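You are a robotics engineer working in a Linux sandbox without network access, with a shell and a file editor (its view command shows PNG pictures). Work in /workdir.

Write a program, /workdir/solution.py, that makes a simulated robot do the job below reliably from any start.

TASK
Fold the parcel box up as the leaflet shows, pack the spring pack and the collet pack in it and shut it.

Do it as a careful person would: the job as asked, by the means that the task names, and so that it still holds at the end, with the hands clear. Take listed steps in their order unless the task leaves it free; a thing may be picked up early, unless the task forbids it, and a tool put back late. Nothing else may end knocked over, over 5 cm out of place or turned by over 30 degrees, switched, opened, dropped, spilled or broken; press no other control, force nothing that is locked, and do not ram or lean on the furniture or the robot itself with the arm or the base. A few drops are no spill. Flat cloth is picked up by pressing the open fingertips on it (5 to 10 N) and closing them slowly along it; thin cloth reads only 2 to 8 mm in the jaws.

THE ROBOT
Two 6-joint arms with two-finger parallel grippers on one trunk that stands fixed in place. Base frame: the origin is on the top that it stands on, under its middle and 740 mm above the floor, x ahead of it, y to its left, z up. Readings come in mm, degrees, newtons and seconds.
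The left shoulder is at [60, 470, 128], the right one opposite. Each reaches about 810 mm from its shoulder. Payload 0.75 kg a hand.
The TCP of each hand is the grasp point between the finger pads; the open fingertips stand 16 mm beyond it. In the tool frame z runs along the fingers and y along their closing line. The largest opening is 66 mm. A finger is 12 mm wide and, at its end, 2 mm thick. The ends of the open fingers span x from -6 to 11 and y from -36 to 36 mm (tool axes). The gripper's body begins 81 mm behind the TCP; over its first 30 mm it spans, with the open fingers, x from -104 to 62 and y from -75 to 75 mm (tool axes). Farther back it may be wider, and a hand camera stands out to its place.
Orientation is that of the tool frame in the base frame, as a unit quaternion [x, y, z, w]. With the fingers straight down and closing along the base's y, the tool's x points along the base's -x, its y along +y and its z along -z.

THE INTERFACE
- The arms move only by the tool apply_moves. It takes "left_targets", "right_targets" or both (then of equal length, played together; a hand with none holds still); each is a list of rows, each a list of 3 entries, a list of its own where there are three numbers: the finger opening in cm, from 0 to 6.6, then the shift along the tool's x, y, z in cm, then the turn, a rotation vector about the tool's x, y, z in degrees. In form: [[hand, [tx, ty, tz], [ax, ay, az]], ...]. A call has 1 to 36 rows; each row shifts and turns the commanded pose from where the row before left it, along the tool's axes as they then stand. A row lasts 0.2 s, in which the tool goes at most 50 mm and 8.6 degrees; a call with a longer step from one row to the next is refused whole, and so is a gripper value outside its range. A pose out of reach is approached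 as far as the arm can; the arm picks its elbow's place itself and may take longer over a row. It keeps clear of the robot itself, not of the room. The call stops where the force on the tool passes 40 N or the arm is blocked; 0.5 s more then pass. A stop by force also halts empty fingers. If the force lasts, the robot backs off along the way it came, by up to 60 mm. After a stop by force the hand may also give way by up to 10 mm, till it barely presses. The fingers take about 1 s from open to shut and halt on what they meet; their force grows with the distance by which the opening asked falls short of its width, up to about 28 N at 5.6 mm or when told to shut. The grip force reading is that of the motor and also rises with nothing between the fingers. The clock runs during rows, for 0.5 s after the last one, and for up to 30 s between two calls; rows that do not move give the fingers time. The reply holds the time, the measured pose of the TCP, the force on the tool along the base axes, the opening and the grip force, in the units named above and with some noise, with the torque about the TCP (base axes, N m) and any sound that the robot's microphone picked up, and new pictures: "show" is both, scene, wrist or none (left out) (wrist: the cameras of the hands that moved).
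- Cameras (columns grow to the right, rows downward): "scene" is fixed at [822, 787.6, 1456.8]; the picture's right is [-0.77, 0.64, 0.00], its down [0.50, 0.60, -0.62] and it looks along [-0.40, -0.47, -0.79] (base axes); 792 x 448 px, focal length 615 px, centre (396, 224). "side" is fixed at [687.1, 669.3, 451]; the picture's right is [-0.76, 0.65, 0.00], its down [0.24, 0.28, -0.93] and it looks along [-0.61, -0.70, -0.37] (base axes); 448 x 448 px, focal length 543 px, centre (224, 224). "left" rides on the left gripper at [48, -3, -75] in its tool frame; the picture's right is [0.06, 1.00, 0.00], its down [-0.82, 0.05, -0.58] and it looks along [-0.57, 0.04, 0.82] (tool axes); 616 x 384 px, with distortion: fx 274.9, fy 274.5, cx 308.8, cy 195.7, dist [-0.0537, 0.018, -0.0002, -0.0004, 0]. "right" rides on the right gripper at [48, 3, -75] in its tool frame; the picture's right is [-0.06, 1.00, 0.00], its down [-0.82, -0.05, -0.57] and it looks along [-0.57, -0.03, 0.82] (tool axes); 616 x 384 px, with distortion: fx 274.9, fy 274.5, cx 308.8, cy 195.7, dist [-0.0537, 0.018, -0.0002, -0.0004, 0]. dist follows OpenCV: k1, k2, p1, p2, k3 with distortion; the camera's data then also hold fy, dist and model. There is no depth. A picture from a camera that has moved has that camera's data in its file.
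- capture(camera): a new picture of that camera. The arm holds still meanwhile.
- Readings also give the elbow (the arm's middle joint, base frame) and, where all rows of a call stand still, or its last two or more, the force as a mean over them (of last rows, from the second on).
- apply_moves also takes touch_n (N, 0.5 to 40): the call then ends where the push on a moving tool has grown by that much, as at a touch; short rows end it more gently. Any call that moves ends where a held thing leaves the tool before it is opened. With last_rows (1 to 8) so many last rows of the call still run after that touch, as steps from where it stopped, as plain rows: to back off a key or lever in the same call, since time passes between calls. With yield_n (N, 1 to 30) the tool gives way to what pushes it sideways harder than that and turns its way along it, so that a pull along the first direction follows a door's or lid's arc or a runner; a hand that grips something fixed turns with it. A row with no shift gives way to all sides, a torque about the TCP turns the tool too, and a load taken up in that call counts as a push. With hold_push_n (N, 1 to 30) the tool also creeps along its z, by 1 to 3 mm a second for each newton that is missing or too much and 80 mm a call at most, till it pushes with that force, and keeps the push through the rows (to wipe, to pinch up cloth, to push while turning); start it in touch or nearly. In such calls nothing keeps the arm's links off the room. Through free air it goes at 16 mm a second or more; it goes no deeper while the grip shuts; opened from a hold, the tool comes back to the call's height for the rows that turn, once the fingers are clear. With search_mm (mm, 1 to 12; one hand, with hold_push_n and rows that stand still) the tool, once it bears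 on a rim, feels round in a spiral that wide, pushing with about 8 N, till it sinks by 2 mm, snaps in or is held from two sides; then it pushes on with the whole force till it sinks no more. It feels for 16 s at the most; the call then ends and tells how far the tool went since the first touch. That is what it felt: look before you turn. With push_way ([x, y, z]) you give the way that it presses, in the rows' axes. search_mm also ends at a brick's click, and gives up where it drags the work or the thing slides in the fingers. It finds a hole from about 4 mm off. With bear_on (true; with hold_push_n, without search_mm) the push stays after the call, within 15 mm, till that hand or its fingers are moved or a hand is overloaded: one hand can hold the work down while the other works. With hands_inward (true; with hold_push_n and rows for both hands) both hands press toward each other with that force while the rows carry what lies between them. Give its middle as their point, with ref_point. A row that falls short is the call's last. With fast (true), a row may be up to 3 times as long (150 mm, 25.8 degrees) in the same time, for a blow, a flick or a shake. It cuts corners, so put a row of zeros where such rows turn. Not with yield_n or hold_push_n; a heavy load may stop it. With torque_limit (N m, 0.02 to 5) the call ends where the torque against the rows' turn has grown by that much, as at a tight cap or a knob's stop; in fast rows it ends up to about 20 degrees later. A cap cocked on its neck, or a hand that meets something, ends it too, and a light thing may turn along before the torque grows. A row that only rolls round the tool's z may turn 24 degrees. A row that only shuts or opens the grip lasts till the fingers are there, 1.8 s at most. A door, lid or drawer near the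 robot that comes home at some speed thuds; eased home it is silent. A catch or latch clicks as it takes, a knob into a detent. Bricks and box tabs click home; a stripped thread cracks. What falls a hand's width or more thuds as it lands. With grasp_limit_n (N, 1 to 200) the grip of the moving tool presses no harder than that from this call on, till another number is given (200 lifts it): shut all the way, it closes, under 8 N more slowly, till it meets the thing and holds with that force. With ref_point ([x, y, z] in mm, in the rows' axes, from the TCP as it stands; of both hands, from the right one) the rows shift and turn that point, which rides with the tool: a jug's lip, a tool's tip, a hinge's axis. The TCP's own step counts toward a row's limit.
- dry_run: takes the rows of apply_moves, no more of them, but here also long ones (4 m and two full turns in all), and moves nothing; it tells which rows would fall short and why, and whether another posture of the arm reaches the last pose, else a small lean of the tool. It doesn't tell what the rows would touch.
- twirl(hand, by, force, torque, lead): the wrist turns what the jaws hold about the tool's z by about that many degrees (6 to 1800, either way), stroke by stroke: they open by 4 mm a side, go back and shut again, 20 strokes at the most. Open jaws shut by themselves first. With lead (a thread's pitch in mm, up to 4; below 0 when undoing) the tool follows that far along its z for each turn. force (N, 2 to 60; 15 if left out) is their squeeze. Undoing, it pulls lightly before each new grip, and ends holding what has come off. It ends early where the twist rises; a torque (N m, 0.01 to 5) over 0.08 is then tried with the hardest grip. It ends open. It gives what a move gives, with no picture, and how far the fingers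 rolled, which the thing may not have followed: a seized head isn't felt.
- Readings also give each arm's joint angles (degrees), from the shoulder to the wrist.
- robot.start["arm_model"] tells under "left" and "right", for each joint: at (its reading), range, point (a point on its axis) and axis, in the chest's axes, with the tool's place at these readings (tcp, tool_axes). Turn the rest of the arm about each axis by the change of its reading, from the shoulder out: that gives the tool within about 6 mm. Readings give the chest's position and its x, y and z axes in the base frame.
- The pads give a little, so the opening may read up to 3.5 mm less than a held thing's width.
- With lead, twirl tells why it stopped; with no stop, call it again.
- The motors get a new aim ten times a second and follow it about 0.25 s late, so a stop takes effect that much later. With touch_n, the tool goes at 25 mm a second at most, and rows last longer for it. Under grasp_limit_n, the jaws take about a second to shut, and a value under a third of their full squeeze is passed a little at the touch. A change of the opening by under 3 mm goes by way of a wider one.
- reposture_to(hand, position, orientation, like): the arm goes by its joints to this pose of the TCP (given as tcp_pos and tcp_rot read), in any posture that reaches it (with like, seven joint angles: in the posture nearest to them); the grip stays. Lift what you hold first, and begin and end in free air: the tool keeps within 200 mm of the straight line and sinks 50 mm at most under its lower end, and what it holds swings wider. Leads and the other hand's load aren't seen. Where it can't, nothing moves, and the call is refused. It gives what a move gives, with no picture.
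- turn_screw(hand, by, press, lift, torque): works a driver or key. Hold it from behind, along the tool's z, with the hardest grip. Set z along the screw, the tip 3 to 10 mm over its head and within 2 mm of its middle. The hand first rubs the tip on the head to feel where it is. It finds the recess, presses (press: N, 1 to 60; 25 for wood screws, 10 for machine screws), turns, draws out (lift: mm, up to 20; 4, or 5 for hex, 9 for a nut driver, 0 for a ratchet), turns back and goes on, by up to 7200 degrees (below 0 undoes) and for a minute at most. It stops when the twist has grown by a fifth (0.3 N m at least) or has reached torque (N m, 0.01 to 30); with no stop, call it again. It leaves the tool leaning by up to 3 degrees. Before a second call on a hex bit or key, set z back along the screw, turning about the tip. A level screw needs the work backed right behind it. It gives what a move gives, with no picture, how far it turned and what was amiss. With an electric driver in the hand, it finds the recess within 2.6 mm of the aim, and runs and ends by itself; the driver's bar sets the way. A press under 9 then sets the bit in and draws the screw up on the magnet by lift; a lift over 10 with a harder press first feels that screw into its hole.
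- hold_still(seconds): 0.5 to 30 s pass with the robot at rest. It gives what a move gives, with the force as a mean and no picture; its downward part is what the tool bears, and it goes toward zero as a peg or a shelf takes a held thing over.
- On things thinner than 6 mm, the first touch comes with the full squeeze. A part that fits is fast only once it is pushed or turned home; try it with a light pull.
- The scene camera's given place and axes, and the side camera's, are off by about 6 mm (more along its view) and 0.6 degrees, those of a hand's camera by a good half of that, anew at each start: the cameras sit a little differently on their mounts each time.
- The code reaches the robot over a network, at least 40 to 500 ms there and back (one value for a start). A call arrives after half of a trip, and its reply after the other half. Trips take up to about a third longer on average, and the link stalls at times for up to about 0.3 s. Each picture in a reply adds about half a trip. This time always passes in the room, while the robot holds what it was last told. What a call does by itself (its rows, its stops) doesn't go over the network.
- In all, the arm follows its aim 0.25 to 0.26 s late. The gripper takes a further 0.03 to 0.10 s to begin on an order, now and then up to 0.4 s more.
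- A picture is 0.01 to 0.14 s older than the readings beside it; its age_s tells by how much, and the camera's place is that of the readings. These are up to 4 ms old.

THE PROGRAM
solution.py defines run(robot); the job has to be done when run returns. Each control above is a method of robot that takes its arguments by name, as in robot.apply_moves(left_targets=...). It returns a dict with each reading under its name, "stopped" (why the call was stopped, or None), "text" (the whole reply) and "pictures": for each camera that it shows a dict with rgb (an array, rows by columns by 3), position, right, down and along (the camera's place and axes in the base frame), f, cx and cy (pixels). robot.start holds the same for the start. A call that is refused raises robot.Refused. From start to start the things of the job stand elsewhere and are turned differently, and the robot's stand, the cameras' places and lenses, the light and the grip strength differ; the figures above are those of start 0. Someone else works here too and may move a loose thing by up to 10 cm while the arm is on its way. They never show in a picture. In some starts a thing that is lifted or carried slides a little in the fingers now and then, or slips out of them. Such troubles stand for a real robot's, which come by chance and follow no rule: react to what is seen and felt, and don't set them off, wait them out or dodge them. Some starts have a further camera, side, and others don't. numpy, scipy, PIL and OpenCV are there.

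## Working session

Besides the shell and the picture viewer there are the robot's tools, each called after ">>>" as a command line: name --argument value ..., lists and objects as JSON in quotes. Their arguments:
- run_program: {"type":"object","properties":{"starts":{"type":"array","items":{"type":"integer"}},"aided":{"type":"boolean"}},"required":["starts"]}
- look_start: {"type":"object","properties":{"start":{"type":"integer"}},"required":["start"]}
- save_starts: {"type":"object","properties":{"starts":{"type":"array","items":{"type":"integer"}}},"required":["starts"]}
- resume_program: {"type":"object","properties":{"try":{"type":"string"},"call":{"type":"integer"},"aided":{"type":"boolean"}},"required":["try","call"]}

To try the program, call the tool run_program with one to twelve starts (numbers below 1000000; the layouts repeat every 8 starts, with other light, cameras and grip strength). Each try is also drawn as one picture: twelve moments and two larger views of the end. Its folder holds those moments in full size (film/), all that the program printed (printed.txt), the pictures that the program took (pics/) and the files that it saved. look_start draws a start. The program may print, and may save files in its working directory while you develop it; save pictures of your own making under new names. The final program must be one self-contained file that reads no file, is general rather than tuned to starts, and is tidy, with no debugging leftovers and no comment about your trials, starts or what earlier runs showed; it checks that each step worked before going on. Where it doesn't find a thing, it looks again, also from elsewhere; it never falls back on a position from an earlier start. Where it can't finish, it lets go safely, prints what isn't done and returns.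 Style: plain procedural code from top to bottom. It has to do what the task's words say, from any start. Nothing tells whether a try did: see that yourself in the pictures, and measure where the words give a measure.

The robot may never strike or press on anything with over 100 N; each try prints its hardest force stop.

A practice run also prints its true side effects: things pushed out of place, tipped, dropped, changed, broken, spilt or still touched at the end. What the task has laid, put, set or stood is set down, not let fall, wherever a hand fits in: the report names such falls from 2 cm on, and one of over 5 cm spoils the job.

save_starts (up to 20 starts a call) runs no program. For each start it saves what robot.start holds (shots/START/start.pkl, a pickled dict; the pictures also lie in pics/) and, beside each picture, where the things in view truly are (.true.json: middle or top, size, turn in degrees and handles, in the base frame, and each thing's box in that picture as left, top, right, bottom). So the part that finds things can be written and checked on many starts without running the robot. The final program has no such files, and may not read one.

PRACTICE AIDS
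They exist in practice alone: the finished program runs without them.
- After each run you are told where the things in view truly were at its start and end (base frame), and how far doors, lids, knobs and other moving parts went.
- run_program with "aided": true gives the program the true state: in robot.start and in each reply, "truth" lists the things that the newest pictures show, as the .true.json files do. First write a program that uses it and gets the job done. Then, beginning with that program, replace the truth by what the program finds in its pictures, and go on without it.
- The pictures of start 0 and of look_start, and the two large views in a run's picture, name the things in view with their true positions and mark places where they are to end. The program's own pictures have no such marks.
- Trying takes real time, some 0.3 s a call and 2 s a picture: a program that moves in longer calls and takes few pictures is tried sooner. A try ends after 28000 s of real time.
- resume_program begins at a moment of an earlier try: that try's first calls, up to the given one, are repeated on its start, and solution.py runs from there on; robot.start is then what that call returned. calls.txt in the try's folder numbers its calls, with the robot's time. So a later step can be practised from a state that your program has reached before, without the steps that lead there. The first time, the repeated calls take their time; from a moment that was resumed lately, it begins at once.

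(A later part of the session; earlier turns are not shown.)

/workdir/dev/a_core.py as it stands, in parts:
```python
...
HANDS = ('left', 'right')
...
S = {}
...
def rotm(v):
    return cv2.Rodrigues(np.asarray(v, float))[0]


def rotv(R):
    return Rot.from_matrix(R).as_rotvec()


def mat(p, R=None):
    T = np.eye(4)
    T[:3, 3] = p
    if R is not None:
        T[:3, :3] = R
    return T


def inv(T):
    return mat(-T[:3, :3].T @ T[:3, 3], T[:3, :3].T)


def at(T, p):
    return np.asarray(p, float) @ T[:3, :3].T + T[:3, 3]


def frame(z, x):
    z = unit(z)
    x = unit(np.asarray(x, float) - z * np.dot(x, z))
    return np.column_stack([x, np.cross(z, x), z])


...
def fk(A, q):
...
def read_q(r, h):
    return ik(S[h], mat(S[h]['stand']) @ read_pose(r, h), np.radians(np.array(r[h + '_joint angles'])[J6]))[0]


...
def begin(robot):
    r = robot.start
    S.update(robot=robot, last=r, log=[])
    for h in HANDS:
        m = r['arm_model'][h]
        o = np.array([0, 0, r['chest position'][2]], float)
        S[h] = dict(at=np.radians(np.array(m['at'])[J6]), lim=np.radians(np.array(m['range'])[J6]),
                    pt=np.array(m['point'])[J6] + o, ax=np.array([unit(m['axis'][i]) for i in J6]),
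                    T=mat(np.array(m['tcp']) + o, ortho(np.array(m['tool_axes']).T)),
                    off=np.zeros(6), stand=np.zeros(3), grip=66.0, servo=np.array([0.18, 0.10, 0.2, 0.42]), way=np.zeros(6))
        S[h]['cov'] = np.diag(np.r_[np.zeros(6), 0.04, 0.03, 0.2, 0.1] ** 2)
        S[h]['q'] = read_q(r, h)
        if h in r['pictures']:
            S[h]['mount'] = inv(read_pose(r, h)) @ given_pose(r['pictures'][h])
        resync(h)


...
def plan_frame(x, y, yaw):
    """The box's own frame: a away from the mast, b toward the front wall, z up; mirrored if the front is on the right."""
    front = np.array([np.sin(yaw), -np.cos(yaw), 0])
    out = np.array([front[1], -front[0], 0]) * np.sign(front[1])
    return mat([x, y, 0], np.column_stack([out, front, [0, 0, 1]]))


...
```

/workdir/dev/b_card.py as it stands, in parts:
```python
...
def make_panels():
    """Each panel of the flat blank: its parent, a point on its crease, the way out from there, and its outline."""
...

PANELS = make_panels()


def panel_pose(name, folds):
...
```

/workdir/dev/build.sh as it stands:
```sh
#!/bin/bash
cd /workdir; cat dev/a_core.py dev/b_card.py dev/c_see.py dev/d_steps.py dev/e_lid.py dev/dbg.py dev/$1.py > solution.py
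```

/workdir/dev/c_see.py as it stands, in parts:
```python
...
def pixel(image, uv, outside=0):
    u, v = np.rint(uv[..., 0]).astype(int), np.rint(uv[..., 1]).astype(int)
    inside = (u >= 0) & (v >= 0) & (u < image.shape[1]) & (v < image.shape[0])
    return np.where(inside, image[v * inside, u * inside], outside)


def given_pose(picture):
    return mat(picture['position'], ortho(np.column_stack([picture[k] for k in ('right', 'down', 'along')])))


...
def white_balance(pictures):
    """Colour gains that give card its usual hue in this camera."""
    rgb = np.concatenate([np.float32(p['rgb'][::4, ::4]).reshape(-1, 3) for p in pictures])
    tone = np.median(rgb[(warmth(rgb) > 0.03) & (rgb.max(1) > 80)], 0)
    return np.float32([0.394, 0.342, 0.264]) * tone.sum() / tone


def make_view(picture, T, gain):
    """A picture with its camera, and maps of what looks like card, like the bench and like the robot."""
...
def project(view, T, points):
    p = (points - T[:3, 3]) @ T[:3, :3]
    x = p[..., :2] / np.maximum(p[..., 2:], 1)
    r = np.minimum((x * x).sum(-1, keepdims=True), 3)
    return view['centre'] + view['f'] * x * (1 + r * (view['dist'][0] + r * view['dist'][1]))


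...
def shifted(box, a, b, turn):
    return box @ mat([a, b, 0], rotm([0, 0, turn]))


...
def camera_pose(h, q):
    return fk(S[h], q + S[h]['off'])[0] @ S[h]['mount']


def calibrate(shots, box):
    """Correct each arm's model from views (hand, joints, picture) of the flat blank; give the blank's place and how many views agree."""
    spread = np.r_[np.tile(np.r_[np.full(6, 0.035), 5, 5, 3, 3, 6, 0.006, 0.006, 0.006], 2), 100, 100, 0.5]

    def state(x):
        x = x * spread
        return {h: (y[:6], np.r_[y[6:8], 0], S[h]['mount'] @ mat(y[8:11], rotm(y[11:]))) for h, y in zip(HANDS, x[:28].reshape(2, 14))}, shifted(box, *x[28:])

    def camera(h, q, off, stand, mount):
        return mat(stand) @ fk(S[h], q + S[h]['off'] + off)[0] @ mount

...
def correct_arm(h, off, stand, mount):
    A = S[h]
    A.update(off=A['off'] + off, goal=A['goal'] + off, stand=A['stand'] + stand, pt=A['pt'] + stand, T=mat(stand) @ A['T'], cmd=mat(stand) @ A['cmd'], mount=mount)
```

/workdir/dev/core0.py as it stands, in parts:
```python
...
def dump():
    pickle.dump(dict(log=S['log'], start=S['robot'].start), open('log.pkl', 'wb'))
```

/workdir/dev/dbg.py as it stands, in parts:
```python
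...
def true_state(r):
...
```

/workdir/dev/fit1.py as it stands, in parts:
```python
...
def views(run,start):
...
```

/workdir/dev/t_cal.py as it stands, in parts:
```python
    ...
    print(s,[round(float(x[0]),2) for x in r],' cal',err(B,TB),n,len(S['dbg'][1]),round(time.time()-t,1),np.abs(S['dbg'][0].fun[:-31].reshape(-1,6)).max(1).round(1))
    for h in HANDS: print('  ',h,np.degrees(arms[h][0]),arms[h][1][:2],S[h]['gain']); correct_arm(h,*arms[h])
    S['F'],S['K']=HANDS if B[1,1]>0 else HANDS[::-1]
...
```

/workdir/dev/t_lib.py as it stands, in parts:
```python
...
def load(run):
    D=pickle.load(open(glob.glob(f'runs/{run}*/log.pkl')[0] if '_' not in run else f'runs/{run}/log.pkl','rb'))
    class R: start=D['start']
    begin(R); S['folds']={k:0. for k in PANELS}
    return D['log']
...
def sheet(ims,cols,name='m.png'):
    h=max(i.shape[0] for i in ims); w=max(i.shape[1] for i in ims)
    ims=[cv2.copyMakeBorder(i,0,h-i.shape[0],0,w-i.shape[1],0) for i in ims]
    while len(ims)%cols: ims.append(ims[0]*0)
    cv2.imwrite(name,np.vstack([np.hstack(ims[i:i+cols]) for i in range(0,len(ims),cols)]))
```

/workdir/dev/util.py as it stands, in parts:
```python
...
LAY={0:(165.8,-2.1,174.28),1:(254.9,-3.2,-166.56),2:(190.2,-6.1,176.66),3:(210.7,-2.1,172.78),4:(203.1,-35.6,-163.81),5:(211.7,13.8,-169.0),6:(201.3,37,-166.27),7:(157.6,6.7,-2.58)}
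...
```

```bash
cd /workdir; python3 - <<'E'
p='dev/a_core.py'; s=open(p).read()
s=s.replace("mat(S[h]['stand']) @ read_pose","S[h]['stand'] @ read_pose").replace("stand=np.zeros(3)","stand=np.eye(4)")
open(p,'w').write(s)
p='dev/c_see.py'; s=open(p).read()
s=s.replace("5, 5, 3, 3, 6, 0.006, 0.006, 0.006], 2)","5, 5, 0.006, 0.006, 3, 3, 6, 0.006, 0.006, 0.006], 2)")
s=s.replace("""        return {h: (y[:6], np.r_[y[6:8], 0], S[h]['mount'] @ mat(y[8:11], rotm(y[11:]))) for h, y in zip(HANDS, x[:28].reshape(2, 14))}, shifted(box, *x[28:])
""","""        return {h: (y[:6], mat([*y[6:8], 0]) @ turned(S[h]['pt'][0] * [1, 1, 0], [*y[8:10], 0]), S[h]['mount'] @ mat(y[10:13], rotm(y[13:])))
                for h, y in zip(HANDS, x[:32].reshape(2, 16))}, shifted(box, *x[32:])
""")
s=s.replace("return mat(stand) @ fk(S[h], q + S[h]['off'] + off)[0] @ mount","return stand @ fk(S[h], q + S[h]['off'] + off)[0] @ mount")
s=s.replace("stand=A['stand'] + stand, pt=A['pt'] + stand, T=mat(stand) @ A['T'], cmd=mat(stand) @ A['cmd'], mount=mount)","mount=mount, pt=at(stand, A['pt']), ax=A['ax'] @ stand[:3, :3].T,\n             **{k: stand @ A[k] for k in ('stand', 'T', 'cmd')})")
open(p,'w').write(s)
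p='dev/a_core.py'; s=open(p).read()
s=s.replace("""def frame(z, x):""","""def turned(point, turn):
    \"\"\"The motion that turns about this point by this rotation vector.\"\"\"
    R = rotm(turn)
    return mat(point - R @ point, R)


def frame(z, x):""")
open(p,'w').write(s)
s=open('dev/t_cal.py').read().replace('[:-31]','[:-35]').replace("arms[h][1][:2],S[h]['gain']","np.degrees(rotv(arms[h][1][:3,:3]))[:2]")
open('dev/t_cal.py','w').write(s)
E
dev/build.sh exp9; python3 dev/t_cal.py 0 1 4 6 7 12 13 15
```

```text
0 [0.63, 0.45]  cal [-1.32 -1.22 -0.43] 7 14 7.2 [0.5 0.5 1.  0.8 1.2 0.8 0.7 0.9 0.9 0.6 0.8 1.  1.5 0.8]
   left [-0.02 -0.22  0.2   1.4  -0.97  0.01] [-0.02  0.05]
   right [-1.01 -0.16  0.04  1.81  1.72  0.63] [0.03 0.06]
1 [0.62, 0.32]  cal [-5.01  2.64  0.26] 7 14 6.7 [0.5 0.7 0.7 0.9 0.6 0.6 1.4 0.4 0.7 1.  0.4 1.5 1.5 1. ]
   left [-0.28 -0.18  0.71  0.81  0.92 -2.62] [-0.03 -0.27]
   right [-0.77 -0.02 -0.23  3.43  1.32 -0.57] [ 0.24 -0.02]
4 [0.46, 0.22]  cal [-2.49 -1.56  0.66] 7 14 7.1 [1.2 0.5 0.5 0.5 0.5 1.  0.6 0.7 1.2 0.8 1.2 0.7 0.8 0.3]
   left [-1.61  0.16 -0.55  3.52  3.19 -0.61] [ 0.01 -0.03]
   right [ 1.58  0.47 -0.42 -3.   -0.86 -1.05] [-0.01 -0.16]
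6 [0.84, 0.59]  cal [-5.82 -2.17 -0.09] 7 14 7.2 [0.5 2.2 1.  0.8 0.5 1.1 1.3 1.3 0.4 0.9 0.8 0.9 1.1 1.1]
   left [ 0.06  0.09 -0.42 -0.02  2.14 -2.32] [0.05 0.13]
   right [ 1.27 -0.69  1.05 -4.86  0.49 -3.03] [-0.28  0.11]
7 [0.36, 0.83]  cal [-2.78 -2.75  0.03] 7 14 7.0 [0.7 0.4 1.  0.6 0.4 1.2 0.5 0.9 0.5 0.7 0.9 0.3 0.4 1.2]
   left [ 0.61 -0.36  0.37 -2.13  0.31  1.6 ] [0.12 0.14]
   right [-0.84  0.32 -0.23  2.82  1.22  3.78] [ 0.09 -0.3 ]
12 [0.46, 0.24]  cal [-2.53 -1.32  0.71] 7 14 6.4 [0.8 1.  0.8 0.5 0.7 0.8 0.7 0.4 0.6 0.8 0.4 0.8 0.9 0.7]
   left [-1.6   0.18 -0.52  3.51  3.17  0.02] [-0.01 -0.08]
   right [ 1.63  0.45 -0.46 -2.98 -0.86 -1.04] [-0.05 -0.17]
   diff [ 0.07 -0.03 -0.47] [-0.08 -0.03 -0.53] [-0.01 -0.37 -0.32] [ 0.01  0.22 -0.07] [ 0.06  0.23 -0.22]
13 [0.49, 0.36]  cal [-6.37 -1.29  0.09] 7 14 7.0 [0.7 0.4 0.7 0.5 0.7 0.7 0.6 0.7 0.5 0.6 1.1 0.8 0.4 0.5]
   left [-0.02  0.42  0.16  0.48  1.25 -0.66] [ 0.09 -0.62]
   right [ 0.66 -0.01  0.5  -2.21  0.7  -3.79] [-0.2  -0.28]
15 [0.27, 0.58]  cal [-3.01 -2.22  0.03] 7 14 6.1 [0.8 0.9 1.3 1.1 0.8 0.6 0.8 0.9 0.8 0.5 1.2 0.9 0.5 0.9]
   left [ 0.66 -0.35  0.32 -2.12  0.32  1.45] [0.14 0.06]
   right [-0.84  0.24 -0.09  2.82  1.15  4.02] [ 0.09 -0.32]
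   diff [ 0.18 -0.09  0.15] [ 0.17 -0.07  0.18] [ 0.19 -0.65  0.22] [-0.06 -0.11  0.6 ] [-0.03 -0.27  0.33]
```

```bash
cd /workdir
cat > dev/t_prep.py <<'E'
exec(open('dev/t_lib.py').read())
out={}
for s in (0,1,4,6,7,12,13,15):
    L=load(f'035_start{s}')
    x,y,a=LAY[s%8]; TB=plan_frame(x,y,np.radians(a))
    shots=[(h,l[h]['q'],l['r']['pictures'][h]) for l in L for h in HANDS if h in l['r']['pictures']]
    for h in HANDS: S[h]['gain']=white_balance([p for k,q,p in shots if k==h])
    arms,B,n=calibrate(shots,TB)
    for h in HANDS: correct_arm(h,*arms[h])
    S['box']=B
    T,_,things=true_state(S['robot'].start)
    G=B@inv(T)
    packs={n:(at(G,t['centre']),t.get('turn',t.get('yaw')),t['size']) for n,t in things.items() if 'pack' in n}
    out[s]=dict(views=[(h,p,camera_pose(h,q),S[h]['gain']) for h,q,p in shots],packs=packs,B=B,G=G)
    if s==0: print([t for n,t in things.items() if 'pack' in n])
pickle.dump(out,open('/tmp/views.pkl','wb'))
E
python3 dev/t_prep.py; cat > dev/t_x.py <<'E'
exec(open('dev/t_lib.py').read())
out=pickle.load(open('/tmp/views.pkl','rb'))
ims=[]
for s,D in out.items():
    for n,(c,yaw,size) in D['packs'].items():
        best=[]
        for h,p,T,g in D['views']:
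            v=make_view(p,T,g); X,Y=np.meshgrid(np.arange(-70,70,.5),np.arange(40,-40,-.5)); R=rotm([0,0,np.radians(yaw)])
            P=np.stack([X,Y,0*X],-1)@R.T+[c[0],c[1],18]; uv=np.float32(project(v,T,P))
            fr=pixel(v['free'],uv)[40:-40,40:-40].mean()
            if ((c-T[:3,3])@T[:3,2])>30: best.append((fr>.98,-np.linalg.norm(c-T[:3,3]),cv2.remap(np.uint8(np.clip(v['rgb'],0,255))[:,:,::-1],uv[...,0],uv[...,1],cv2.INTER_CUBIC)))
        best.sort(key=lambda b:b[:2],reverse=True)
        ims+=[best[0][2],best[1][2]]
sheet(ims,4)
E
python3 dev/t_x.py
```

```text
[{'name': 'spring pack', 'centre': [79.0, 306.0, 9.0], 'size': [110.0, 45.0, 18.0], 'yaw': -155.0, 'tilt': 0, 'foot_top_z': [0.0, 18.0]}, {'name': 'collet pack', 'centre': [217.0, 252.0, 9.0], 'size': [75.0, 45.0, 18.0], 'yaw': 161.0, 'tilt': 0, 'foot_top_z': [0.0, 18.0]}]
```

View /workdir/m.png

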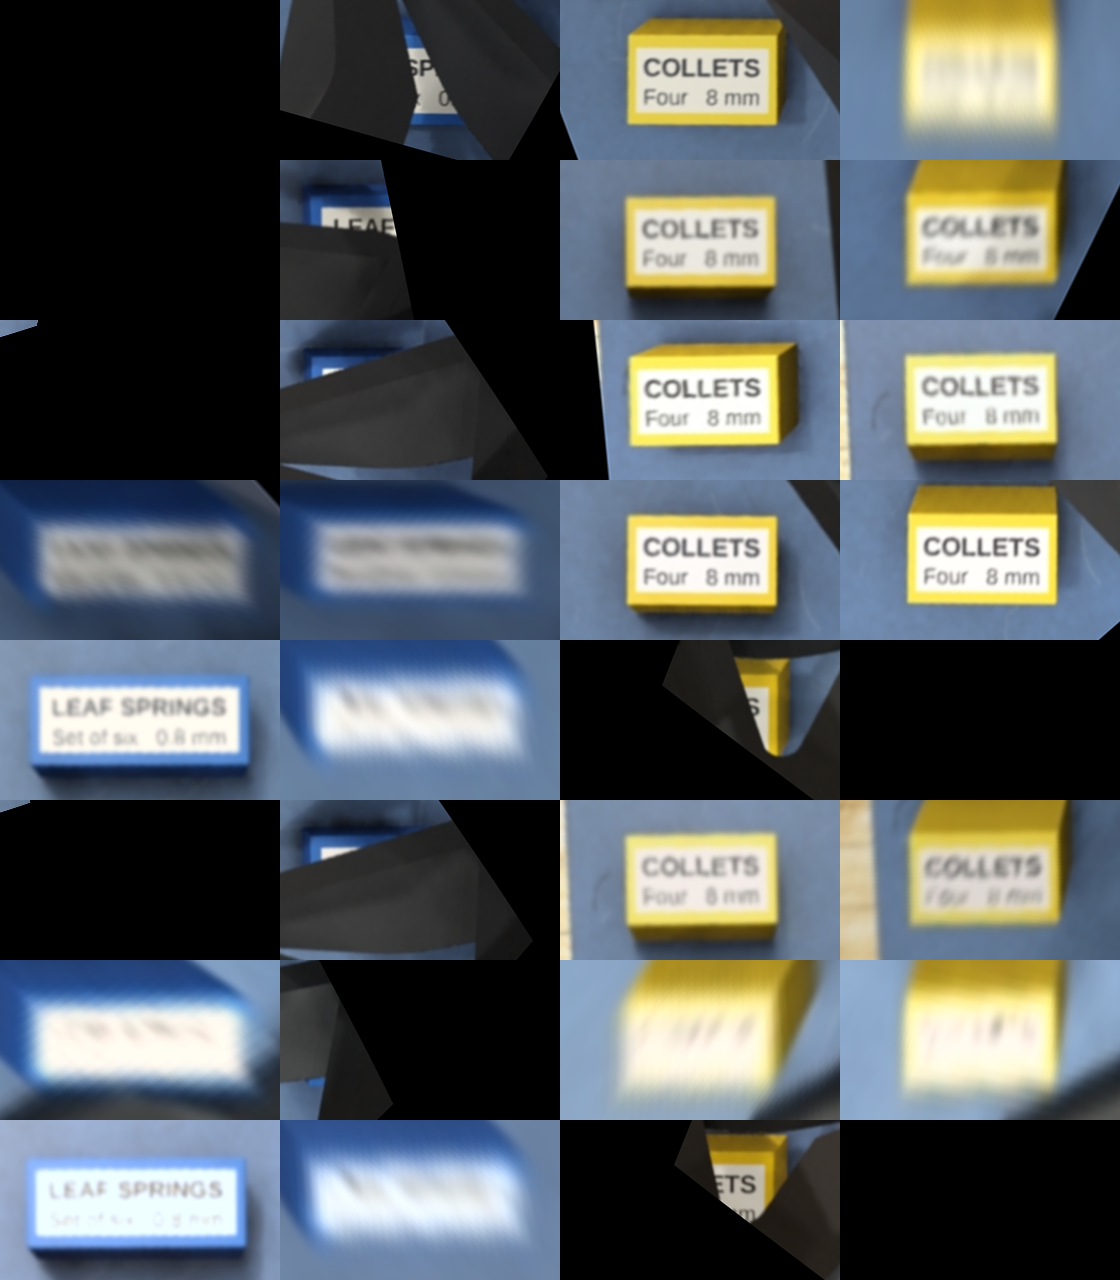

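```bash
cd /workdir; cat >> dev/c_see.py <<'E'


def search_pack(view, name, centre, reach, cell, height=18):
    """Where a white label lies in a rim of the pack's colour: how clearly, and the pack's pose."""
    length, strong, weak = PACKS[name]
    tint = np.log((view['rgb'][..., strong] + 10) / (view['rgb'][..., weak] + 10))
    maps = np.dstack([np.abs(tint) + (view['rgb'].max(2) < 90), tint]).astype(np.float32)
    grid = np.arange(-reach - 60, reach + 61, cell)
    plane = np.stack(np.meshgrid(grid, grid, [0]), -1)[:, :, 0]
    best = 0, None
    for yaw in np.radians(np.arange(0, 180, 2 * cell)):
        T = mat([*centre[:2], height], rotm([0, 0, yaw]))
        uv = np.float32(project(view, view['T'], at(T, plane)))
        flat, sides = cv2.remap(maps, uv[..., 0], uv[..., 1], cv2.INTER_LINEAR), []
        for axis, half, window in ((1, length / 2, (2, 30)), (0, 22.5, (length / 3, 2))):
            band = cv2.blur(flat, tuple(int(w / cell) | 1 for w in window))
            sides += [np.roll(band[..., 1], round(s * (half - 2.5) / cell), axis) - np.roll(band[..., 0], round(s * (half - 8) / cell), axis) for s in (1, -1)]
        sides[2:] = [np.roll(side, round(s * length / 4 / cell), 1) for side in sides[2:] for s in (1, -1)]
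        score = (np.min(sides, 0) + 0.3 * np.mean(sides, 0)) * (np.hypot(plane[..., 0], plane[..., 1]) <= reach)
        if score.max() > best[0]:
            best = score.max(), T @ mat(plane.reshape(-1, 3)[score.argmax()] - [0, 0, 18])
    return best
E
python3 - <<'E'
p='/workdir/dev/b_card.py'; s=open(p).read()
s=s.replace("PANELS = make_panels()\n","PANELS = make_panels()\nPACKS = dict(spring=(110, 2, 0), collet=(75, 0, 2))\n")
open(p,'w').write(s)
E
dev/build.sh exp9; cat > dev/t_x.py <<'E'
exec(open('dev/t_lib.py').read())
out=pickle.load(open('/tmp/views.pkl','rb'))
def show(r,c,yaw):
    if r[1] is None: return 'none'
    return f"{r[0]:.2f}:{np.linalg.norm(r[1][:2,3]-c[:2]):.0f}/{(np.degrees(np.arctan2(r[1][1,0],r[1][0,0]))-yaw+90)%180-90:.0f}"
for s,D in out.items():
    L=load(f'035_start{s}')
    for n,(c,yaw,size) in D['packs'].items():
        p=S['robot'].start['pictures']['scene']; t=time.time()
        r=search_pack(make_view(p,given_pose(p),white_balance([p])),n[:6],[170,np.sign(c[1])*150],400,2.5); t=time.time()-t
        print(s,n[:6],'scene',show(r,c,yaw),f'{t:.1f}s | K',show(search_pack(make_view(*D['views'][13 if c[1]>0 else 12][1:]),n[:6],[170,np.sign(c[1])*150],400,2.5),c,yaw),'|',*[show(search_pack(make_view(*v[1:]),n[:6],c,60,1.5),c,yaw) for v in D['views'][:12] if (v[0]=='left')==(c[1]>0)])
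E
python3 dev/t_x.py
```

```text
0 spring scene 0.35:15/0 0.6s | K 0.20:2/0 | none 0.05:43/-25 none 0.03:53/-10 0.02:51/53 0.04:60/17
0 collet scene 0.25:15/-1 0.6s | K 0.13:8/-1 | 0.57:1/-2 0.14:1/-2 0.56:1/-5 0.88:1/-2 0.02:60/82 none
1 spring scene 0.26:9/0 0.6s | K 0.05:12/-20 | 0.04:40/0 0.08:2/3 none 0.05:59/-78 0.02:41/-36 0.07:35/54
1 collet scene 0.14:15/2 0.6s | K 0.10:8/2 | 0.86:2/0 none 0.98:0/0 0.94:0/0 none 0.01:44/-48
4 spring scene 0.34:26/-3 0.5s | K 0.32:1/2 | none 0.04:38/35 none 0.03:59/-55 0.02:59/77 0.05:55/71
4 collet scene 0.22:15/2 0.5s | K 0.14:6/2 | 0.63:0/2 0.09:2/-1 0.54:2/-1 0.81:2/2 none 0.07:12/-1
6 spring scene 0.03:39/16 0.6s | K 0.27:1/1 | 0.20:0/-1 0.13:0/-1 0.02:60/23 0.09:2/-4 0.02:50/-1 0.08:47/80
6 collet scene 0.24:17/-1 0.6s | K 0.14:7/-1 | 0.84:0/-1 none 0.87:2/-1 0.91:2/-1 none 0.01:32/-16
7 spring scene 0.51:14/0 0.6s | K 0.25:1/0 | 0.76:1/0 0.03:30/9 0.11:1/0 0.15:1/0 none 0.07:0/0
7 collet scene 0.26:11/-2 0.6s | K 0.13:5/-12 | 0.11:1/-1 none none 0.02:53/-37 none 0.00:45/-67
12 spring scene 0.34:21/2 0.5s | K 0.30:1/2 | none 0.04:36/38 none 0.03:60/-55 0.02:60/77 0.05:56/71
12 collet scene 0.17:12/-3 0.5s | K 0.13:8/-3 | 0.47:0/2 0.08:2/2 0.48:2/-1 0.63:2/2 none 0.05:16/-7
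13 spring scene 0.31:23/-4 0.5s | K 0.29:3/1 | 0.02:59/-83 0.04:60/31 none 0.02:59/-62 none 0.02:38/-20
13 collet scene 0.14:15/-1 0.5s | K 0.08:8/-1 | 0.26:0/2 none 0.42:2/2 none none 0.01:41/23
15 spring scene 0.42:15/0 0.5s | K 0.21:4/0 | 0.53:3/0 0.04:25/6 0.11:2/0 0.15:3/0 none 0.05:47/57
15 collet scene 0.35:17/-2 0.5s | K 0.16:4/-17 | none none none 0.06:2/2 none 0.01:49/-67
```

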